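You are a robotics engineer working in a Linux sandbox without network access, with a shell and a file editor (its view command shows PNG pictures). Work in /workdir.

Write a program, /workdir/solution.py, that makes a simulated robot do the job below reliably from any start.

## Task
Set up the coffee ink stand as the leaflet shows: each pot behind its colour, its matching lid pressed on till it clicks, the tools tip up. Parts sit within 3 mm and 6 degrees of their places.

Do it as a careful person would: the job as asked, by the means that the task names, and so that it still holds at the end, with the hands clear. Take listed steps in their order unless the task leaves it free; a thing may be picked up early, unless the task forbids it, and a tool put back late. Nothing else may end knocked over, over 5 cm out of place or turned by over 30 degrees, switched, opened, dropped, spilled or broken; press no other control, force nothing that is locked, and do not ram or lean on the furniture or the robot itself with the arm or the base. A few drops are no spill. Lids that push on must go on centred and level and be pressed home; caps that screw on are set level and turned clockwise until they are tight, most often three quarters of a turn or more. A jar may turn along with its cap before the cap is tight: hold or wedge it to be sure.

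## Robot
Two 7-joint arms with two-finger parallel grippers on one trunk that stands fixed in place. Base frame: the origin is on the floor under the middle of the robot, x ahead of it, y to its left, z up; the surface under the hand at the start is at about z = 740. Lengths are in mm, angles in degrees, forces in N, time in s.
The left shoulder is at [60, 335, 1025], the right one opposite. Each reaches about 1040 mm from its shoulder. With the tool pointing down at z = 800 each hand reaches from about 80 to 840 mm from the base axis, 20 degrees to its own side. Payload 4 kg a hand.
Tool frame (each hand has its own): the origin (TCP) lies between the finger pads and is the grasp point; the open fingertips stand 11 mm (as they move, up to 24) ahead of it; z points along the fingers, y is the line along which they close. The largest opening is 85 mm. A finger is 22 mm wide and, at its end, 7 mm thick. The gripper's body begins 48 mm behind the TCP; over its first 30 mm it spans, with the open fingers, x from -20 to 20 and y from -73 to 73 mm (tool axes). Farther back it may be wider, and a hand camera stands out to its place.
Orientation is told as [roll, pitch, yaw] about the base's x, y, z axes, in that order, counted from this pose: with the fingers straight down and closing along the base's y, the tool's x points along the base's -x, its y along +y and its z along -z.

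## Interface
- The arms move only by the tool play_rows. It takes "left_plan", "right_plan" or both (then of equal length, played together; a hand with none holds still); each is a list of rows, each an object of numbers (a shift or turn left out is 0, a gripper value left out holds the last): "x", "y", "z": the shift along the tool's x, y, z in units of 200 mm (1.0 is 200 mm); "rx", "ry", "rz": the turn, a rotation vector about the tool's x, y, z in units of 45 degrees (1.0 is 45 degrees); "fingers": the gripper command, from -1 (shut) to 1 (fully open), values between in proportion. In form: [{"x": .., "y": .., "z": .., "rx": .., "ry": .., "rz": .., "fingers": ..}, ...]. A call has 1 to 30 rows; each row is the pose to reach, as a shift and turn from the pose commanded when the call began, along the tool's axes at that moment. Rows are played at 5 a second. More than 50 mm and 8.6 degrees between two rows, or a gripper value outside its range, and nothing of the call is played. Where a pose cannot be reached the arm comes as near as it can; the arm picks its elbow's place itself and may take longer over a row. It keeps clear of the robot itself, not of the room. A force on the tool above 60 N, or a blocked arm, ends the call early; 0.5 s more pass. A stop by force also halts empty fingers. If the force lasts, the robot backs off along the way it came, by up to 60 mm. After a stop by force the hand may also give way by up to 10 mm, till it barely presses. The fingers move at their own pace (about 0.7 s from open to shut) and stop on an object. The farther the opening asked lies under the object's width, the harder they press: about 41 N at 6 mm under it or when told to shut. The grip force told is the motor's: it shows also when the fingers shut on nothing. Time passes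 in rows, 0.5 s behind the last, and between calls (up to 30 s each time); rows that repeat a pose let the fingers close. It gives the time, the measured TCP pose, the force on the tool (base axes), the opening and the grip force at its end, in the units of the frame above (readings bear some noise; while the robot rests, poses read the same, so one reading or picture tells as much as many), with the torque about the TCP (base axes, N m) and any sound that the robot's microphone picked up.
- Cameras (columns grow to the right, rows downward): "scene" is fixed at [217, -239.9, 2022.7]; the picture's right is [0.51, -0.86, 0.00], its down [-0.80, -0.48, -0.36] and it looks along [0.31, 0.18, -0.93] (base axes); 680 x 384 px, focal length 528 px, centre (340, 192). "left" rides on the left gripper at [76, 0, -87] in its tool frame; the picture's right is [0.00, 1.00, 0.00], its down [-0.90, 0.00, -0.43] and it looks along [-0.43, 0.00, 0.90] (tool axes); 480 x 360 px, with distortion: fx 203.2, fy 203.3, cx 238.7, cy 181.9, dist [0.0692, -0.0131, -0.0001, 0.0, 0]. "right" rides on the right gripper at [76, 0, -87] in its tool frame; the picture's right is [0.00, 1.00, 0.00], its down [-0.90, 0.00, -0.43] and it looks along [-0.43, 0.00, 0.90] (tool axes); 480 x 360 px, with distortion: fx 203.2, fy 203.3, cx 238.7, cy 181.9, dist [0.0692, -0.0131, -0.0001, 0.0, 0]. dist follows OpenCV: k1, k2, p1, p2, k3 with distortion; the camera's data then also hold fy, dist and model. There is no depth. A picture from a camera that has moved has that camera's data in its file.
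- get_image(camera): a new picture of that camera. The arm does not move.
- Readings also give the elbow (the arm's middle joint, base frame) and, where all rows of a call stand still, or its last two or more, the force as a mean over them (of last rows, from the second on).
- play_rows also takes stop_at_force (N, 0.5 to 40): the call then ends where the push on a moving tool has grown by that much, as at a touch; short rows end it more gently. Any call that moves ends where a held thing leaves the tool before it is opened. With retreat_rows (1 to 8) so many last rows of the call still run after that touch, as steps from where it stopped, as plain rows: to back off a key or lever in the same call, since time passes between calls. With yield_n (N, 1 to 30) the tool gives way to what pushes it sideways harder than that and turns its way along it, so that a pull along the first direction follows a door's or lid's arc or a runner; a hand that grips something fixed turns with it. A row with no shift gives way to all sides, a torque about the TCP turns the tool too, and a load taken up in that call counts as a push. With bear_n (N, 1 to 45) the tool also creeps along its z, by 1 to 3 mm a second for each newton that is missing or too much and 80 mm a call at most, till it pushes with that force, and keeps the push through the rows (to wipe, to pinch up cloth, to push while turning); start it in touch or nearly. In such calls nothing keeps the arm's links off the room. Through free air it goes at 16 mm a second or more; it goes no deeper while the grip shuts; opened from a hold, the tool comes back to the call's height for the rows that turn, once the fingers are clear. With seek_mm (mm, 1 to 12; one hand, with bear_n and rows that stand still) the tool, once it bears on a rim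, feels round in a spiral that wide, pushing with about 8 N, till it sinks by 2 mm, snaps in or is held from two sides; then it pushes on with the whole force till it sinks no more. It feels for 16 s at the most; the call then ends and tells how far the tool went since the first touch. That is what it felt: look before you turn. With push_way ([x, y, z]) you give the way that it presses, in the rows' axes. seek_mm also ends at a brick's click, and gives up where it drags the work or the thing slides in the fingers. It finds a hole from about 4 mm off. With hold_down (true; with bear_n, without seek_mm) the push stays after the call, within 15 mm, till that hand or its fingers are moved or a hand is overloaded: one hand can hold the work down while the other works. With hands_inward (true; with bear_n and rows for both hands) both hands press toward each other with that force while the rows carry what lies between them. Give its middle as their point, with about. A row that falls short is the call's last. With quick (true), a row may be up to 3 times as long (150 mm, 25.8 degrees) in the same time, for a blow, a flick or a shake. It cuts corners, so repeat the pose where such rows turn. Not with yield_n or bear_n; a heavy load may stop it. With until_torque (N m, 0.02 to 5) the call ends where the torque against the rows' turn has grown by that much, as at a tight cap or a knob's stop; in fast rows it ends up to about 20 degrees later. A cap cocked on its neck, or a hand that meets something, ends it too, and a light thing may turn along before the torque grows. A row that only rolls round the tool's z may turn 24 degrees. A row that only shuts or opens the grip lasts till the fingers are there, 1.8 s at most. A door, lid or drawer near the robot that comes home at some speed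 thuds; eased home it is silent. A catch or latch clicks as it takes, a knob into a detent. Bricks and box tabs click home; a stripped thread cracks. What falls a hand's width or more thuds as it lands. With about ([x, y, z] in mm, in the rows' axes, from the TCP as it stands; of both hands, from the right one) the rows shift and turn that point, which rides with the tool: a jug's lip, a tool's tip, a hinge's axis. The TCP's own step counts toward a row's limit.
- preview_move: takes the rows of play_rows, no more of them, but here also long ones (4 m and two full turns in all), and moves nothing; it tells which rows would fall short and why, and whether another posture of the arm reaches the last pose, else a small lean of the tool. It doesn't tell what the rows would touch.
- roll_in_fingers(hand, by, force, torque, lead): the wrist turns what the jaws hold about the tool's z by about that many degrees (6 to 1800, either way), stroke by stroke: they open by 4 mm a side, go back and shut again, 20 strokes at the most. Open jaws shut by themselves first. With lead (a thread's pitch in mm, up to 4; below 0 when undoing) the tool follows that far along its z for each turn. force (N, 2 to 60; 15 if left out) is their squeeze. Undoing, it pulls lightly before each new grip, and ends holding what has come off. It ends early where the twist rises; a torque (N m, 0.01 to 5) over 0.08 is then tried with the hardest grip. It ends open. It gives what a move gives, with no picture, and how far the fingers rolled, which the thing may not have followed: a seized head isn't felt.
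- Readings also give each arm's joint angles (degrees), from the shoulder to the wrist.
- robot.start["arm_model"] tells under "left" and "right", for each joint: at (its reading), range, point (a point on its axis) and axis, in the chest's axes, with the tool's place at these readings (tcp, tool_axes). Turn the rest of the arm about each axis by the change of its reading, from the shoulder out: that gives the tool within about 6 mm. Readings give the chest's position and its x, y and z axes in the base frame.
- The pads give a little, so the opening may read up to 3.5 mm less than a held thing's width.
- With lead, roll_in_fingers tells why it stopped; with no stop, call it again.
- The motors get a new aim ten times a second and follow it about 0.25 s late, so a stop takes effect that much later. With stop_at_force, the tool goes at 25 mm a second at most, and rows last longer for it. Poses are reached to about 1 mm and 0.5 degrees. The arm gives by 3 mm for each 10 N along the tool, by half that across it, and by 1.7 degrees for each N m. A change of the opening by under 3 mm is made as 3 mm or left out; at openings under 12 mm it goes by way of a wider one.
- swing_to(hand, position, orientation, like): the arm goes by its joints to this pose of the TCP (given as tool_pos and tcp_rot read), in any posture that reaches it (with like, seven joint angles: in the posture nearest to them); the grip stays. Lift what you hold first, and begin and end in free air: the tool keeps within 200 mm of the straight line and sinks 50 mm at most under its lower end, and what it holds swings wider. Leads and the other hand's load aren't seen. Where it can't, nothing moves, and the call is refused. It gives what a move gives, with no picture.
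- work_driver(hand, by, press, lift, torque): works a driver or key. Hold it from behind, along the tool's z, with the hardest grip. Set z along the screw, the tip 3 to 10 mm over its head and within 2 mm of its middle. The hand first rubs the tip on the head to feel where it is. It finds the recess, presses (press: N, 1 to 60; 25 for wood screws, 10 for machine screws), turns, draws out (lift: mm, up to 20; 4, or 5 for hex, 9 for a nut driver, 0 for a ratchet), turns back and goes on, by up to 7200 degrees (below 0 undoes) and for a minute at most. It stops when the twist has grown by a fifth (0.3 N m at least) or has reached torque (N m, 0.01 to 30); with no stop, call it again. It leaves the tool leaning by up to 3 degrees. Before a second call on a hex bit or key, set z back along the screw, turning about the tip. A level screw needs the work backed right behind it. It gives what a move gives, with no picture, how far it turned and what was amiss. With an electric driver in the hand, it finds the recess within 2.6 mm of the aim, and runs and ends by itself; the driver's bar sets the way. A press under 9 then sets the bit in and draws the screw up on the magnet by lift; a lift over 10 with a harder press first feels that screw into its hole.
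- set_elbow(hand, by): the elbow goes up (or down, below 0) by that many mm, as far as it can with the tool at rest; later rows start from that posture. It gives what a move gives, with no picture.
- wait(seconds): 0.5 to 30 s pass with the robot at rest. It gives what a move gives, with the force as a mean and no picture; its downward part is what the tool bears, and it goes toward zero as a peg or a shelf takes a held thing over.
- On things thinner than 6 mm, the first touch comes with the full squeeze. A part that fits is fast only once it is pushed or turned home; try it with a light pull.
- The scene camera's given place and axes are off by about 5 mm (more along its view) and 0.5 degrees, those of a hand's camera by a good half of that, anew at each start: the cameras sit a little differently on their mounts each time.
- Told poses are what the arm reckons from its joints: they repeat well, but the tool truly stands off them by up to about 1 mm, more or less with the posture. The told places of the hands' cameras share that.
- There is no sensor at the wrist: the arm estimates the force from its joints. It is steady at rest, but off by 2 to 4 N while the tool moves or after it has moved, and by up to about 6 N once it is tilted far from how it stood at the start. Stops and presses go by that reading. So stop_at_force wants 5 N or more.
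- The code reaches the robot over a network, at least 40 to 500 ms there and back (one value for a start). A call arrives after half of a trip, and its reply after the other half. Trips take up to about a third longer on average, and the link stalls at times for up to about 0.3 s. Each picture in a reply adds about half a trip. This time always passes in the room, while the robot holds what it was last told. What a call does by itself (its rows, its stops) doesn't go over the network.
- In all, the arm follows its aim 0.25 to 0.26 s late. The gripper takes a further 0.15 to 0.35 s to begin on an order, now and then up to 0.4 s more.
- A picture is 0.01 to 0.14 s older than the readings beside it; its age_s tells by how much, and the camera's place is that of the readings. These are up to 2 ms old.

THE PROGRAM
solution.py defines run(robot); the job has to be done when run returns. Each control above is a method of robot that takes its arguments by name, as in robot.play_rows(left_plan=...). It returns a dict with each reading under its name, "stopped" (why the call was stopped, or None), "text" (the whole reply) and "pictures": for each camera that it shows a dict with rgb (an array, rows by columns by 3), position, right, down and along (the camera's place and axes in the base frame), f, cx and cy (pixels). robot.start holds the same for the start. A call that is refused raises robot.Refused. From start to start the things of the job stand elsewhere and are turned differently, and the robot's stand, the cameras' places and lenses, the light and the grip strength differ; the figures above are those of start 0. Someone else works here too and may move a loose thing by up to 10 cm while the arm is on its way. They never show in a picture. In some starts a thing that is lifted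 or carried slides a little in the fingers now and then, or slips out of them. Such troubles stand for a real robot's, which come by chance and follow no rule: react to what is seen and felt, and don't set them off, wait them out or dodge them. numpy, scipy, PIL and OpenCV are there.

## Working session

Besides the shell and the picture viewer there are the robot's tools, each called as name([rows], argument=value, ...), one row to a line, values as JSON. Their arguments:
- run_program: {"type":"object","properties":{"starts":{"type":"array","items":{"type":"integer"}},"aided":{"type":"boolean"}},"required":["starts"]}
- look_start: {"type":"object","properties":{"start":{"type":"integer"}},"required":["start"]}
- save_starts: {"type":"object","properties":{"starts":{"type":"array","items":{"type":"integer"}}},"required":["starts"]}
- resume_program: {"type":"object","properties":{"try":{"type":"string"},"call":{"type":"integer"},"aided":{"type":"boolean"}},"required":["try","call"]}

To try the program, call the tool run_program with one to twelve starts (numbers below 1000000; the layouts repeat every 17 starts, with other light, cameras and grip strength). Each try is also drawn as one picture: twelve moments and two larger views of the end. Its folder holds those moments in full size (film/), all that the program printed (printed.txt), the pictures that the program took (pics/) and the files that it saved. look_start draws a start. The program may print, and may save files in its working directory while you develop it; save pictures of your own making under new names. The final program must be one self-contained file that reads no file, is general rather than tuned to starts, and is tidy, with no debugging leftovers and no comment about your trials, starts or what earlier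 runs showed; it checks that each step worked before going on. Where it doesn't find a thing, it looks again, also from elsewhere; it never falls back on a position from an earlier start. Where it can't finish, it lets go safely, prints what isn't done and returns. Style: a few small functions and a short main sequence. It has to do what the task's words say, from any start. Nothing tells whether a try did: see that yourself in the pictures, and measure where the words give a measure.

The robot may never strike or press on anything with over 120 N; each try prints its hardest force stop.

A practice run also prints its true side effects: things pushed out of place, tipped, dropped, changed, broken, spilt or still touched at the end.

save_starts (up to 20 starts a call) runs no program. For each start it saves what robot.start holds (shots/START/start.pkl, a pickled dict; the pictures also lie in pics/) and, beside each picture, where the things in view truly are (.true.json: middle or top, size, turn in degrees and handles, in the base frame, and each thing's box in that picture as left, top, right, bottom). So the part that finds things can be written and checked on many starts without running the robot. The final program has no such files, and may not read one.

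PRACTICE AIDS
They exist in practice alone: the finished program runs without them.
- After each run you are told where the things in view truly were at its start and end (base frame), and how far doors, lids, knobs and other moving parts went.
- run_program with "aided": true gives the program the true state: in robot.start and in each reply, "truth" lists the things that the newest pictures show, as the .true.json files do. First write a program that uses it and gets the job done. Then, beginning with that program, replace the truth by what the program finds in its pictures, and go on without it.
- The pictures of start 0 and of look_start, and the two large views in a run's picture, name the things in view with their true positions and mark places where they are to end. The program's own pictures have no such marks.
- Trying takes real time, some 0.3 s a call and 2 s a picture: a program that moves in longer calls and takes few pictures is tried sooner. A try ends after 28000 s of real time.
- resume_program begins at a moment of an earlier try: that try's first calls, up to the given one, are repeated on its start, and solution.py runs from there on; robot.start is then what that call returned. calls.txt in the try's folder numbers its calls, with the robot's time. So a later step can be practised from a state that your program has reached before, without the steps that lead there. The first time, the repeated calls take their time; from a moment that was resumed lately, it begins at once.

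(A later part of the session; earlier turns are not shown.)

```bash
cd /workdir; ls; ls src dev; wc -l src/*; cat dev/build.sh
```

```text
__pycache__
dev
pics
runs
shots
solution.py
src
start0
v
dev:
_state.py
_x.py
aided1.py
build.sh
c1.py
c2.py
d0.py
d1.py
d2.py
d3.py
d4.py
d5.py
d6.py
drop.py
ed.py
lib0.py
lib1.py
lib2.py
m1.py
m2.py
m3.py
mont.py
mounts.pkl
pm.py
res.sh
sec.sh
st.py
summ.py
t0.py
t1.py
t2.py
t3.py
vis0.py
wrap.py
x1.py
x2.py
x3.py

src:
p1_geometry.py
p2_kit.py
p3_vision.py
p4_hand.py
p5_find.py
p6_work.py
   70 src/p1_geometry.py
  131 src/p2_kit.py
  176 src/p3_vision.py
  107 src/p4_hand.py
  156 src/p5_find.py
  227 src/p6_work.py
  867 total
#!/bin/bash
cd /workdir
cat src/p[1-9]_*.py > solution.py
if [ "$1" != clean ]; then cat dev/wrap.py $1 >> solution.py; fi
python3 -m py_compile solution.py && wc -l solution.py
```

```bash
cd /workdir; cat src/p1_geometry.py src/p2_kit.py src/p3_vision.py
```

```text
"""Sets up the coffee ink stand in the leaflet's order: pots, lids, posts, rail, tools.

Parts are found by their colours and measured by fitting their outlines to the pictures of the hand
cameras. Poses are 4x4 matrices in mm; the origin of a part is the middle of its foot.
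"""
from dataclasses import dataclass, field

import cv2
import numpy as np
from numpy.linalg import inv, norm
from scipy.ndimage import gaussian_filter1d
from scipy.optimize import least_squares, linear_sum_assignment
from scipy.spatial.transform import Rotation


class Trouble(Exception):
    """A step did not work."""


# ---------------------------------------------------------------- geometry

def frame(x=0.0, y=0.0, z=0.0, roll=0.0, pitch=0.0, yaw=0.0):
    pose = np.eye(4)
    pose[:3, :3] = Rotation.from_euler("xyz", [roll, pitch, yaw], degrees=True).as_matrix()
    pose[:3, 3] = x, y, z
    return pose


def place_of(pose):
    return pose[:3, 3]


def angles_of(pose):
    return Rotation.from_matrix(pose[:3, :3]).as_euler("xyz", degrees=True)


def lean_of(pose):
    return np.degrees(np.arccos(np.clip(pose[2, 2], -1, 1)))


def raised(pose, height):
    return frame(z=height) @ pose


def apply(pose, points):
    return points @ pose[:3, :3].T + place_of(pose)


def span(low, high, step):
    return np.linspace(low, high, int(round((high - low) / step)) + 1)


def grid(xs, ys, zs):
    return np.stack(np.meshgrid(xs, ys, zs), -1).reshape(-1, 3).astype(float)


def arc(radius, z, start=-180, end=180, centre=(0, 0), step=12):
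    turn = np.radians(span(start, end, step))
    return np.c_[centre[0] + radius * np.cos(turn), centre[1] + radius * np.sin(turn), z + 0 * turn]


def line(start, end, step=3):
    return np.linspace(start, end, int(norm(np.subtract(end, start)) / step) + 2)


def rectangle(half_x, half_y, z, step=5):
    corners = [(half_x, half_y, z), (-half_x, half_y, z), (-half_x, -half_y, z), (half_x, -half_y, z)]
    return [line(corners[k - 1], corners[k], step) for k in range(4)]


# ---------------------------------------------------------------- the kit

TABLE_HEIGHT, MAT_THICKNESS, BASE_HEIGHT = 740, 9, 22
INKS = ("black", "red", "orange", "yellow")
POCKET_X, POCKET_YS, POCKET_RADIUS = -24, (-82.5, -27.5, 27.5, 82.5), 18.6
RACK_X, RACK_HOLES = 34, {-92: 4.5, -48: 6.1, 0: 5.1, 48: 7.8, 92: 4.5}


@dataclass(eq=False)
class Shape:
    """How a thing looks. The x axis of a round one is taken to face the camera."""
    spots: list                                 # (colour, points that show it)
    edges: list                                 # polylines along its visible edges
    walls: list = field(default_factory=list)   # (radius, bottom, top) of a round thing
    skin: str = "anything"                      # its edges count only next to this colour

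    def between(self, low, high):
        """What is left to see between two heights."""
        def kept(points):
            return points[(points[:, 2] >= low) & (points[:, 2] <= high)]

        return Shape([(colour, kept(points)) for colour, points in self.spots if len(kept(points))],
                     [kept(curve) for curve in self.edges if len(kept(curve)) > 1],
                     [(radius, max(bottom, low), min(top, high)) for radius, bottom, top in self.walls
                      if bottom < high and top > low], self.skin)


def rack_holes(x, z):
    return [arc(radius, z, centre=(x, y), step=18) for y, radius in RACK_HOLES.items()]


def pot_shape(ink):
    return Shape([(ink, np.vstack([arc(17.4, z, -40, 40, step=20) for z in (20, 24)])),
                  ("white", np.vstack([arc(14.2, 38, step=30), arc(16, 33, -60, 60, step=20)])),
                  ("not white", arc(6, 36, step=60))],
                 [arc(14.7, 38, 100, 260), arc(13, 38), arc(17.4, 28.1, -66, 66), arc(17.4, 15.4, -66, 66)],
                 [(17.4, 15, 28)])


def lid_shape(ink):
    return Shape([(ink, np.vstack([arc(6, 12, step=90), arc(15, 12, step=30), arc(18.5, 4, -40, 40, step=20)])),
                  ("not " + ink, arc(23, 12, 75, 285, step=15))],
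                 [arc(18.4, 11.7, 90, 270, step=8), arc(18.4, 0.3, -60, 60, step=8)],
                 [(18.4, 1, 11)])


def rod_shape(colour, walls, top_radius):
    on = [grid(0.8 * radius, [-radius / 2, radius / 2], span(low + 2, high - 2, 6)) for radius, low, high in walls]
    beside = [grid(0, [-radius - 4, radius + 4], span(low + 2, high - 2, 6)) for radius, low, high in walls]
    ends = [arc(walls[0][0], walls[0][1], -72, 72, step=8), arc(top_radius, walls[-1][2], -72, 72, step=8)]
    return Shape([(colour, np.vstack(on)), ("not " + colour, np.vstack(beside))], ends, walls)


def post_shape():
    body = rod_shape("brass", [(7.8, 12, 54)], 7.8)
    return Shape(body.spots, body.edges + [arc(3.4, 65.7, 110, 250, step=16)], body.walls + [(3.7, 1, 7), (3.7, 58, 65)])


def fork_shape():
    profile = [(0, 0), (4, 0), (7.2, 5), (6.5, 62), (6.1, 73), (4.2, 93), (10.8, 107), (11, 118), (10, 144)]
    edges = [line((face, side * y0, z0), (face, side * y1, z1), 2)
             for face in (-1.7, 1.7) for side in (-1, 1) for (y0, z0), (y1, z1) in zip(profile, profile[1:])]
    return Shape([("white", np.vstack([grid(0, [-2.5, 2.5], span(3, 99, 6)), grid(0, [-8, 0, 8], [109, 115])])),
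                  ("not white", np.vstack([grid(0, [-11, 11], span(3, 93, 6)), grid(0, [-15, 15], [105, 112])]))], edges)


BASE = Shape([("brown", grid([-48, 5, 20, 48], span(-108, 108, 36), BASE_HEIGHT)),
              ("mat", np.vstack(rectangle(80, 141, 11, step=30))),
              ("not brown", np.vstack(rectangle(66, 127, 11, step=30)))],
             rectangle(54, 115, BASE_HEIGHT) + rack_holes(RACK_X, BASE_HEIGHT)
             + [arc(POCKET_RADIUS, BASE_HEIGHT, centre=(POCKET_X, y)) for y in POCKET_YS], skin="brown")
RAIL = Shape([("brown", grid([-9, 0, 9], [-103, -75, -62, -24, 24, 62, 75, 103], 10)),
              ("not brown", grid([-28, 28], span(-100, 100, 25), 5)),
              ("not brown", grid([-9, 0, 9], [-118, 118], 5))],
             rectangle(14, 108, 10) + rack_holes(0, 10), skin="brown")
POST = post_shape()
PEN = rod_shape("green", [(4.8, 2, 45), (5.25, 45, 126.5)], 3.1)
BRUSH = rod_shape("blue", [(4.0, 2, 45), (4.15, 45, 117.7)], 3.2)
FORK = fork_shape()


@dataclass(eq=False)
class Kind:
    """How one kind of part is handled."""
    width: float            # between the fingers
    height: float
    grip: tuple             # height of the grip on the part, and how far ahead of the TCP it lies
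    pitch: float            # of the hand
    lift: float             # of its foot above the mat while it is carried
    depth: float            # how far it goes down into or onto its seat
    rests: tuple = (0,)     # heights of its foot above the mat at which it may stand ready
    sunk: tuple = (0, 0)    # how much of it is hidden where it stands ready, and in its seat
    play: float = 3         # how far its middle may be seen off its place

    @property
    def stuck_above(self):
        """Higher than this over its seat, the part rests on a rim."""
        return max(3, self.depth / 10)


POT_KIND = Kind(35, 38, (26, 17), -15, 54, 14, (0, -MAT_THICKNESS, BASE_HEIGHT), (0, 14))
LID_KIND = Kind(37, 12, (3, 23), -8, 62, 7, (0, -MAT_THICKNESS, BASE_HEIGHT), play=3.5)
POST_KIND = Kind(16, 66, (39, 10), -30, 50, 12, (2,), (12, 12))
RAIL_KIND = Kind(28, 10, (-4, 24), 0, 90, 12, (8, 0))
PEN_KIND = Kind(11, 154, (106, 6), -30, 90, 66, sunk=(45, 68), play=2.5)
BRUSH_KIND = Kind(9, 158, (106, 6), -30, 90, 66, sunk=(45, 68), play=2.5)
FORK_KIND = Kind(22, 152, (117, 6), -30, 90, 66, sunk=(45, 68), play=2.1)


@dataclass(eq=False)
class Part:
    name: str
    shape: Shape
    kind: Kind
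    seat: np.ndarray        # its pose in the base's frame
    onto: "Part" = None     # the part that takes it


def leaflet_steps(pockets):
    """The parts in the order in which they go on; pockets gives the y of each ink's pocket."""
    base = Part("base", BASE, None, frame())
    pots = {ink: Part(f"{ink} pot", pot_shape(ink), POT_KIND, frame(POCKET_X, pockets[ink], 8), base) for ink in INKS}
    lids = [Part(f"{ink} lid", lid_shape(ink), LID_KIND, pot.seat @ frame(z=31), pot) for ink, pot in pots.items()]
    posts = [Part(f"{side} post", POST, POST_KIND, frame(RACK_X, y, 10), base) for side, y in (("right", -92), ("left", 92))]
    rail = Part("rail", RAIL, RAIL_KIND, frame(RACK_X, 0, 64), base)
    tools = [Part("pen", PEN, PEN_KIND, frame(RACK_X, -48, 8), rail),
             Part("brush", BRUSH, BRUSH_KIND, frame(RACK_X, 0, 8), rail),
             Part("fork", FORK, FORK_KIND, frame(RACK_X, 48, 8), rail)]
    return [*pots.values(), *lids, *posts, rail, *tools]


# ---------------------------------------------------------------- seeing

MAT_COLOUR = np.array([97, 127, 109])


def colour_masks(rgb, balance):
    """Which pixels show which colour; brightness is judged against the mat's."""
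    smooth = cv2.GaussianBlur(rgb, (0, 0), 0.7)
    glaring = smooth > 248
    balanced = np.where(glaring, smooth, np.minimum(smooth * balance, 255)).astype(np.float32)
    hue, saturation, value = cv2.split(cv2.cvtColor(balanced / 255, cv2.COLOR_RGB2HSV))
    hue = (hue + 60) % 360 - 60

    def tone(low, high, least):
        return (hue > low) & (hue < high) & (saturation > least)

    mat = tone(75, 195, 0.1)
    value = value / (np.median(value[mat]) if mat.any() else 0.5)
    amber = np.where(glaring[..., 0], 47, 38)   # overexposed orange turns yellowish
    return {"mat": mat & (value > 0.45),
            "black": (value < 0.75) & (saturation * value < np.where(value < 0.4, 0.17, 0.11)),
            "white": (value > 0.8) & (saturation < 0.3) & ~(mat & (saturation > 0.14)),
            "brown": tone(0, 32, 0.18) & (saturation < 0.72) & (value < 1.5),
            "red": tone(-20, 14, 0.45) & (value > 0.5),
            "orange": tone(16, amber, 0.59) & (value > 0.6),
            "yellow": tone(amber, 68, 0.5) & (value > 0.8),
            "brass": tone(25, 75, 0.6) & (value < 1.5),
            "green": tone(85, 145, 0.42),
            "blue": tone(200, 250, 0.35)}


def camera_pose(picture):
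    pose = np.eye(4)
    pose[:3] = np.column_stack([picture[key] for key in ("right", "down", "along", "position")])
    return pose


class View:
    """A picture of a hand camera, with the camera's pose and the pixels that the gripper leaves clear."""

    def __init__(self, picture, hand):
        self.pose = camera_pose(picture) @ hand.mount
        self.focal = np.array([picture["f"], picture.get("fy", picture["f"])])
        self.centre = np.array([picture["cx"], picture["cy"]])
        self.bend = picture.get("dist", (0, 0))[:2]
        self.rgb = np.asarray(picture["rgb"], np.float32)
        self.clear = np.zeros(self.rgb.shape[:2], np.uint8)
        self.clear[4:-45, 4:-4] = 1
        self.hide_gripper(hand)
        self.masks = colour_masks(self.rgb, hand.balance)
        self.masks.update({"not " + colour: ~mask for colour, mask in self.masks.items()}, anything=self.clear > 0)

    def hide(self, points, margin=0):
        hull = cv2.convexHull(self.pixels(points).astype(np.int32))
        cv2.fillConvexPoly(self.clear, hull, 0)
        cv2.polylines(self.clear, [hull], True, 0, 1 + 2 * margin)

    def hide_gripper(self, hand):
        gap = hand.opening / 2
        tip = 32.5 - np.sqrt(57.15 ** 2 - (gap - 5) ** 2)
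        finger = [(12, gap - 1, tip - 1), (12, gap + 9, tip - 1), (12, gap + 18, tip + 45), (12, gap - 1, tip + 70)]
        links = [(19, gap, tip + 42), (14, gap + 34, tip + 40), (19, 2, 85), (14, 90, 80)]
        for corners in (finger, links):
            for side in (-1, 1):
                self.hide(apply(hand.pose, np.vstack([np.multiply(corners, (face, side, 1)) for face in (-1, 1)])))

    def pixels(self, points, remount=np.eye(4)):
        local = apply(inv(self.pose @ remount), points)
        flat = local[..., :2] / np.maximum(local[..., 2:], 1)
        square = np.minimum((flat ** 2).sum(-1, keepdims=True), 3)
        return flat * (1 + self.bend[0] * square + self.bend[1] * square ** 2) * self.focal + self.centre

    def shows(self, colour, pixels):
        mask = self.masks[colour]
        column, row = np.moveaxis(np.clip(pixels + 0.5, 0, np.subtract(mask.shape[::-1], 1)).astype(int), -1, 0)
        return mask[row, column] & (self.clear[row, column] > 0)

    def edge_offsets(self, pixels, normals, reach):
        """How far along each normal the clearest nearby edge lies; NaN where there is none."""
        steps = span(-reach - 2, reach + 2, 0.25)
        probes = (pixels[:, None] + steps[:, None] * normals[:, None]).astype(np.float32)
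        profile = cv2.remap(self.rgb, probes[..., 0], probes[..., 1], cv2.INTER_CUBIC, borderMode=cv2.BORDER_REPLICATE)
        slope = norm(gaussian_filter1d(profile, 2.5, axis=1, order=1), axis=2) * 4
        peaks = (slope >= np.roll(slope, 1, 1)) & (slope > np.roll(slope, -1, 1)) & (abs(steps) <= reach) & (slope > 6)
        best = (peaks * slope * np.exp(-(steps / reach) ** 2)).argmax(1)
        return np.where(peaks.any(1), steps[best], np.nan)


def eye_bearing(shape, pose, shifts, view):
    """Direction (as a complex number) in which a round part sees the camera, for each shift of it."""
    eye = apply(inv(pose), place_of(view.pose)) - shifts
    return eye[..., 0] + 1j * eye[..., 1] if shape.walls else np.ones(eye.shape[:-1])


def turned(points, bearing):
    flat = (points[..., 0] + 1j * points[..., 1]) * np.exp(1j * np.angle(bearing))
    return np.stack(np.broadcast_arrays(flat.real, flat.imag, points[..., 2]), -1)


def likeness(shape, pose, shifts, views):
    """How well the views show the shape's colours (0 to 1), for each shift along the pose's axes."""
    score = np.ones(len(shifts))
    for colour, points in shape.spots:
        alive = score > 0.25
        hits = seen = 0
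        for view in views:
            bearing = eye_bearing(shape, pose, shifts[alive, None], view)
            pixels = view.pixels(apply(pose, turned(points, bearing) + shifts[alive, None]))
            hits = hits + view.shows(colour, pixels).mean(1)
            seen = seen + view.shows("anything", pixels).mean(1)
        score[alive] *= hits / np.maximum(seen, 0.6 * len(views))
        score[~alive] = 0
    return score ** (1 / len(shape.spots))


def best_match(shape, poses, shifts, views):
    """The shifted pose at which the colours agree best, and how well they do."""
    scores = np.array([likeness(shape, pose, shifts, views) for pose in poses])
    which, best = np.unravel_index(scores.argmax(), scores.shape)
    plateau = (scores[which] > scores.max() - 0.02) & (norm(shifts - shifts[best], axis=1) < 15)
    return poses[which] @ frame(*shifts[plateau].mean(0)), scores.max()


def sighted_edges(shape, pose, view, reach):
    """Points of the outline that are in view, the pixels where edges lie near them, and their normals."""
    bearing = eye_bearing(shape, pose, np.zeros(3), view)
    curves = list(shape.edges)
    for radius, bottom, top in shape.walls:
        x = radius * min(radius / abs(bearing), 0.9)
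        y = np.sqrt(radius ** 2 - x ** 2)
        curves += [line((x, side * y, bottom), (x, side * y, top), 2) for side in (-1, 1)]
    ends = turned(np.vstack([np.stack([curve[:-1], curve[1:]], 1) for curve in curves]), bearing)
    pixels = view.pixels(apply(pose, ends))
    normals = (pixels[:, 1] - pixels[:, 0])[:, ::-1] * (1, -1)
    normals /= norm(normals, axis=1, keepdims=True) + 1e-9
    middles = pixels.mean(1)
    found = middles + normals * view.edge_offsets(middles, normals, reach)[:, None]
    clear = view.shows("anything", middles) & np.any([view.shows(shape.skin, middles + k * normals) for k in (-3, 3)], 0)
    return ends.mean(1)[clear], found[clear], normals[clear]


def agreement(shape, pose, view):
    """The share of the outline in view that lies on an edge of the picture."""
    points, found, _ = sighted_edges(shape, pose, view, 2.5)
    return (norm(view.pixels(apply(pose, points)) - found, axis=1) < 1.3).sum() / max(len(points), 20)


def adjust(shape, pose, views, slack, reaches):
    """Lays the outline on the pictures' edges. Slack tells how far the pose (six values: shifts and turns
    along its own axes) and the camera's mount (six more) may be off. Gives the pose and the mount's change."""
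    slack = np.asarray(slack, float)
    scale = np.diag(slack)[:, slack > 0]

    def changed(guess):
        change = scale @ guess
        return pose @ frame(*change[:6]), frame(*change[6:])

    def misses(guess, sightings, reach):
        moved, remount = changed(guess)
        gaps = np.concatenate([((view.pixels(apply(moved, points), remount) - found) * normals).sum(1)
                               for view, (points, found, normals) in zip(views, sightings)])
        gaps = np.nan_to_num(gaps) / (reach / 4)
        return np.r_[np.sign(gaps) * np.sqrt(np.log1p(gaps ** 2)), guess]

    guess = np.zeros(scale.shape[1])
    for reach in reaches:
        moved, remount = changed(guess)
        sightings = [sighted_edges(shape, view.pose @ inv(view.pose @ remount) @ moved, view, reach) for view in views]
        guess = least_squares(misses, guess, args=(sightings, reach), max_nfev=12).x
    return changed(guess)


def fit(shape, pose, views, slack, reaches=(6, 4, 2.5, 2)):
    return adjust(shape, pose, views, slack, reaches)[0]
```

```bash
cd /workdir; cat src/p4_hand.py src/p5_find.py
```

```text
# ---------------------------------------------------------------- the hands

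FINGERS_DOWN = np.diag([-1.0, 1.0, -1.0, 1.0])
ELBOW_OUT = [-10, 25, -45, 82, 18, 78, 145]     # joint angles of a posture that leaves the wrist free to turn
HAND_LENGTH, ARM_LENGTH = 310, 715              # from the wrist to the TCP, and at most to the shoulder
FREE_HEIGHT = 215                               # above the mat, the open fingers pass over the whole kit


class Hand:
    """One arm with its camera. In a hand's pose z points away from the fingertips."""

    def __init__(self, robot, side):
        self.robot, self.side, self.sign = robot, side, 1 if side == "left" else -1
        self.mount = frame()        # correction of the camera's told pose
        self.balance = np.ones(3)   # gains that take the camera's colour cast out
        self.base = None            # the stand's base, as this arm reckons it
        self.clicked = False        # whether a click was heard while it moved
        self.read(robot.start)
        self.aim = self.pose
        self.eye = inv(self.pose) @ camera_pose(robot.start["pictures"][side])
        self.shoulder = np.add(robot.start["chest position"], (60, self.sign * 335, 0))

    def read(self, reply):
        self.pose = frame(*reply[f"{self.side}_tool_pos"], *reply[f"{self.side}_tcp_rot"])
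        self.opening = reply[f"{self.side}_grip_width"]
        self.clicked |= any(text.startswith("heard") and ("snap" in text or "click" in text)
                            for text in reply["text"].splitlines())

    def order(self, control, **arguments):
        try:
            reply = control(**arguments)
        except self.robot.Refused as refusal:
            raise Trouble(f"a move of the {self.side} arm was refused") from refusal
        self.read(reply)
        return reply

    def look(self):
        picture = self.robot.get_image(camera=self.side)["pictures"][self.side]
        self.pose = camera_pose(picture) @ inv(self.eye)
        return View(picture, self)

    def swing(self, goal):
        self.order(self.robot.swing_to, hand=self.side, position=place_of(goal).tolist(),
                   orientation=angles_of(goal).tolist(), like=ELBOW_OUT)
        self.aim = self.pose

    def move(self, goal, opening=None, step=40, touch=None, dwell=1):
        """Goes straight to the goal. With touch (N), tells whether that force ended the move."""
        start = self.aim
        change = FINGERS_DOWN @ inv(start) @ goal @ FINGERS_DOWN
        shift, turn = place_of(change), Rotation.from_matrix(change[:3, :3]).as_rotvec(degrees=True)
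        count = int(np.clip(np.ceil(max(norm(shift) / step, norm(turn) / 8)), 1, 30 - dwell))
        fingers = {} if opening is None else {"fingers": opening / 42.5 - 1}
        rows = [dict(zip(("x", "y", "z", "rx", "ry", "rz"), (share * np.r_[shift / 200, turn / 45]).tolist()), **fingers)
                for share in np.minimum(np.arange(1, count + dwell + 1) / count, 1)]
        reply = self.order(self.robot.play_rows, **{f"{self.side}_plan": rows}, **({"stop_at_force": touch} if touch else {}))
        stopped = reply["stopped"] or ("out of reach" if "out of reach" in reply["text"] else "")
        self.aim = self.pose if stopped else goal
        if stopped and "as was asked" not in stopped:
            raise Trouble(f"the {self.side} arm fell short ({stopped.split(';')[0]})")
        if not touch and norm(place_of(goal) - place_of(self.pose)) > 12:
            raise Trouble(f"the {self.side} arm is held up")
        return bool(stopped)

    def settle(self, goal, point=np.zeros(3), **options):
        """Goes to the goal and takes out what the arm misses it by, judged at a point that rides with the hand."""
        if self.move(goal, **options):
            raise Trouble(f"something is in the {self.side} hand's way")
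        for _ in range(3):
            miss = np.r_[apply(goal, point) - apply(self.pose, point), angles_of(goal @ inv(self.pose))]
            if (abs(miss) < (0.45, 0.45, 1, 0.2, 0.2, 0.3)).all():
                break
            self.aim = self.pose
            self.move(goal)

    def rise(self, height, **options):
        return self.move(raised(self.aim, height), **options)

    def fingers(self, opening, dwell=0):
        self.move(self.aim, opening, dwell=dwell)

    def travel(self, x, y, pitch=-25, yaw=0):
        """Goes up and then, with open fingers, across to a place above the kit."""
        level = self.base[2, 3] + FREE_HEIGHT
        if self.aim[2, 3] < level - 10:
            self.rise(level - self.aim[2, 3])
        self.move(self.within_reach(frame(x, y, level, pitch=pitch, yaw=yaw)), opening=85)

    def within_reach(self, goal):
        """The goal, drawn towards the shoulder at its height as far as the arm's length calls for."""
        wrist = apply(goal, np.array([0, 0, HAND_LENGTH])) - self.shoulder
        spare = np.sqrt(ARM_LENGTH ** 2 - wrist[2] ** 2) / norm(wrist[:2]) - 1
        return frame(*wrist[:2] * min(spare, 0)) @ goal

    def park(self):
        x, y, _ = apply(self.base, np.array([-120, self.sign * 370, 0]))
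        if norm(place_of(self.aim)[:2] - (x, y)) > 20:
            self.travel(x, y, pitch=-20)


def take_turn(hands, hand):
    """Gets the other hand out of this one's way."""
    for other in hands:
        if other is not hand:
            other.park()


# ---------------------------------------------------------------- finding things

LOOKOUTS = [(-55, 220), (60, 140), (-110, 300), (60, 280), (-110, 100), (0, 20)]    # from the base, to the hand's side
SEARCH_AREA = grid(span(-230, 260, 3), span(-450, 450, 3), 0)                       # from the base


def find_base(hands):
    """The rough pose of the stand's base."""
    poses = [frame(550, 0, TABLE_HEIGHT + MAT_THICKNESS, yaw=yaw) for yaw in span(-42, 42, 6)]
    shifts = grid(span(-300, 300, 5), span(-500, 500, 5), 0)
    for x, y in ((470, 200), (530, 180), (400, 350), (600, 300)):
        for hand in hands:
            hand.swing(frame(x, hand.sign * y, 1040, pitch=-10))
        pose, score = max((best_match(BASE, poses, shifts, [hand.look()]) for hand in hands), key=lambda match: match[1])
        if score > 0.8:
            return pose
    raise Trouble("the base was not found")


def calibrate(hand):
    """Looks at the base from several sides to learn its pose and how the camera sits on the hand."""
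    for attempt in range(3):
        hand.travel(*apply(hand.base, np.array([-20 * attempt, 0, 0]))[:2], pitch=-15)
        views = [hand.look()]
        poses = [hand.base @ frame(yaw=yaw) for yaw in span(-8, 8, 2)]
        rough, score = best_match(BASE, poses, grid(span(-60, 60, 3), span(-60, 60, 3), 0), views)
        if score < 0.8:
            continue
        rough = fit(BASE, rough, views, [10, 10, 10, 0, 0, 4], (8, 6, 4, 2.5))
        for x, y, z, pitch, yaw in ((-10, 80, 105, 0, 90), (-10, 30, 100, -10, 45), (15, 40, 90, 0, 0),
                                    (5, -40, 85, -25, 0), (-30, 40, 100, -15, -25)):
            hand.move(rough @ frame(x, hand.sign * y, z, pitch=pitch, yaw=hand.sign * yaw))
            views.append(hand.look())
        base, remount = adjust(BASE, rough, views, [10, 10, 10, 0.3, 0.3, 3, 4, 4, 4, 1, 1, 1], (14, 10, 7, 4, 2.5, 2, 2))
        for view in views:
            view.pose = view.pose @ remount
        if min(agreement(BASE, base, view) for view in views) > 0.7:
            gains = MAT_COLOUR / np.median(views[0].rgb[views[0].masks["mat"]], axis=0)
            hand.base, hand.mount, hand.balance = base, hand.mount @ remount, gains / gains.mean()
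            return
    raise Trouble(f"the {hand.side} camera could not measure the base")


def read_labels(hand):
    """Which pocket lies behind which colour."""
    for y in (0, 40, -40):
        hand.move(hand.base @ frame(-70, y, 85, pitch=-25))
        view = hand.look()
        labels = [view.pixels(apply(hand.base, grid(-54, pocket + span(-9, 9, 3), [11, 13, 15]))) for pocket in POCKET_YS]
        votes = np.array([[view.shows(ink, label).mean() for label in labels] for ink in INKS])
        inks, pockets = linear_sum_assignment(votes, maximize=True)
        if (votes[inks, pockets] > 0.4).sum() >= 3:
            return {INKS[ink]: POCKET_YS[pocket] for ink, pocket in zip(inks, pockets)}
    raise Trouble("the colour labels could not be read")


def stereo_views(hand, pose, ahead=-20):
    """Two pictures of a place, from its left and its right."""
    views = []
    for side in (hand.sign, -hand.sign):
        hand.travel(pose[0, 3] + ahead, pose[1, 3] + 60 * side)
        views.append(hand.look())
    return views


def confirmed(shape, pose, views):
    """Whether the views show both the outline and the colours of the shape at that pose."""
    return min(agreement(shape, pose, view) for view in views) + likeness(shape, pose, np.zeros((1, 3)), views)[0] > 1.48


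def follow_base(hands):
    """Looks whether the base has been moved, and if so, where to."""
    known = hands[0].base
    views = stereo_views(hands[0], known)
    poses = [known @ frame(yaw=yaw) for yaw in span(-45, 45, 3)]
    rough, _ = best_match(BASE, poses, grid(span(-120, 120, 3), span(-120, 120, 3), 0), views)
    old, new = (fit(BASE, pose, views, [6, 6, 0, 0, 0, 3], (8, 6, 4, 2.5)) for pose in (known, rough))
    seen = new if agreement(BASE, new, views[0]) > agreement(BASE, old, views[0]) + 0.1 else old
    if norm(place_of(seen) - place_of(known)) > 3:
        for hand in hands:
            hand.base = hand.base @ inv(known) @ seen


def measure_base(hand, views):
    return fit(BASE, hand.base, views, [2, 2, 1, 0, 0, 0.5], (4, 3, 2))


def measure_seat(hand, part, view):
    """The part's seat, measured afresh on the thing that is to take it."""
    shape = part.onto.shape
    slack = [1.5, 1.5, 0, 0, 0, 0] if shape.walls else [1.5, 1.5, 0.5, 0, 0, 0.5]
    pose = fit(shape, hand.base @ part.onto.seat, [view], slack, (5, 3, 2, 2))
    if agreement(shape, pose, view) < 0.45:
        raise Trouble(f"the {part.onto.name} is no longer where it was")
    return pose @ inv(part.onto.seat) @ part.seat


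def fit_resting(hand, part, pose, views):
    """Measures a part that stands ready, and sets it on the surface that it is seen to stand on."""
    shape, turn = part.shape.between(part.kind.sunk[0], np.inf), 3 if part.kind is RAIL_KIND else 0
    pose = fit(shape, pose, views, [4, 4, 4, 0, 0, turn], (5, 3, 2))
    gap = min(np.subtract(part.kind.rests, (inv(hand.base) @ pose)[2, 3]), key=abs)
    return fit(shape, pose @ frame(z=gap), views, [4, 4, 0, 0, 0, turn], (5, 3, 2)) if abs(gap) < 4.5 else pose


def spot(hand, part, lookout, done):
    """Where the part seems to be from one lookout, or None."""
    x, y = lookout
    hand.travel(*apply(hand.base, np.array([x, hand.sign * y, 0]))[:2], pitch=-30)
    area = SEARCH_AREA[SEARCH_AREA[:, 1] * hand.sign > -20]
    for twin in done:
        if twin.shape is part.shape:
            area = area[norm(area[:, :2] - place_of(twin.seat)[:2], axis=1) > 35]
    yaws = span(-40, 40, 5) if part.kind is RAIL_KIND else [0]
    poses = [hand.base @ frame(z=part.kind.rests[0], yaw=yaw) for yaw in yaws]
    pose, score = best_match(part.shape.between(part.kind.sunk[0], np.inf), poses, area, [hand.look()])
    return pose if score > 0.7 else None


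def find(hands, part, done):
    """Looks for a loose part from one lookout after another. The hand that found it ends first in hands."""
    shape = part.shape.between(part.kind.sunk[0], np.inf)
    nearby = grid(span(-30, 30, 2), span(-30, 30, 2), np.subtract(part.kind.rests, part.kind.rests[0]))
    for hand, lookout in [(hand, lookout) for some in (LOOKOUTS[:2], LOOKOUTS[2:]) for hand in hands for lookout in some]:
        take_turn(hands, hand)
        guess = spot(hand, part, lookout, done)
        if guess is None:
            continue
        views = stereo_views(hand, guess)
        pose = fit_resting(hand, part, best_match(shape, [guess], nearby, views)[0], views)
        if confirmed(shape, pose, views):
            hands.sort(key=lambda other: other is not hand)
            return pose, views
    raise Trouble(f"the {part.name} was not found")


def inspect(hand, part):
    """Looks at a part's seat. Tells whether the part sits right and, if it is there at all, its sighting."""
    shape = part.shape.between(part.kind.sunk[1], np.inf)
    for ahead in (-20, -60):
        views = stereo_views(hand, hand.base @ part.seat, ahead)
        guess = seat = measure_base(hand, views) @ part.seat
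        if part.kind is FORK_KIND:
            leaning = [seat @ frame(pitch=lean) for lean in span(-9, 9, 0.5)]
            guess, _ = best_match(shape, leaning, grid(span(-2, 2, 1), 0, 0), views)
        pose = fit(shape, guess, views, [1.2, 1, 2, 0.5, 0.5, 0 if shape.walls else 1], (4, 3, 2))
        if confirmed(shape, pose, views):
            return sits_right(part, inv(seat) @ pose), (pose, views)
    return False, None


def sits_right(part, offset):
    middle = place_of(offset @ frame(z=part.kind.height / 2))
    return norm(middle[:2]) < part.kind.play and abs(offset[2, 3]) < part.kind.stuck_above and lean_of(offset) < 4
```

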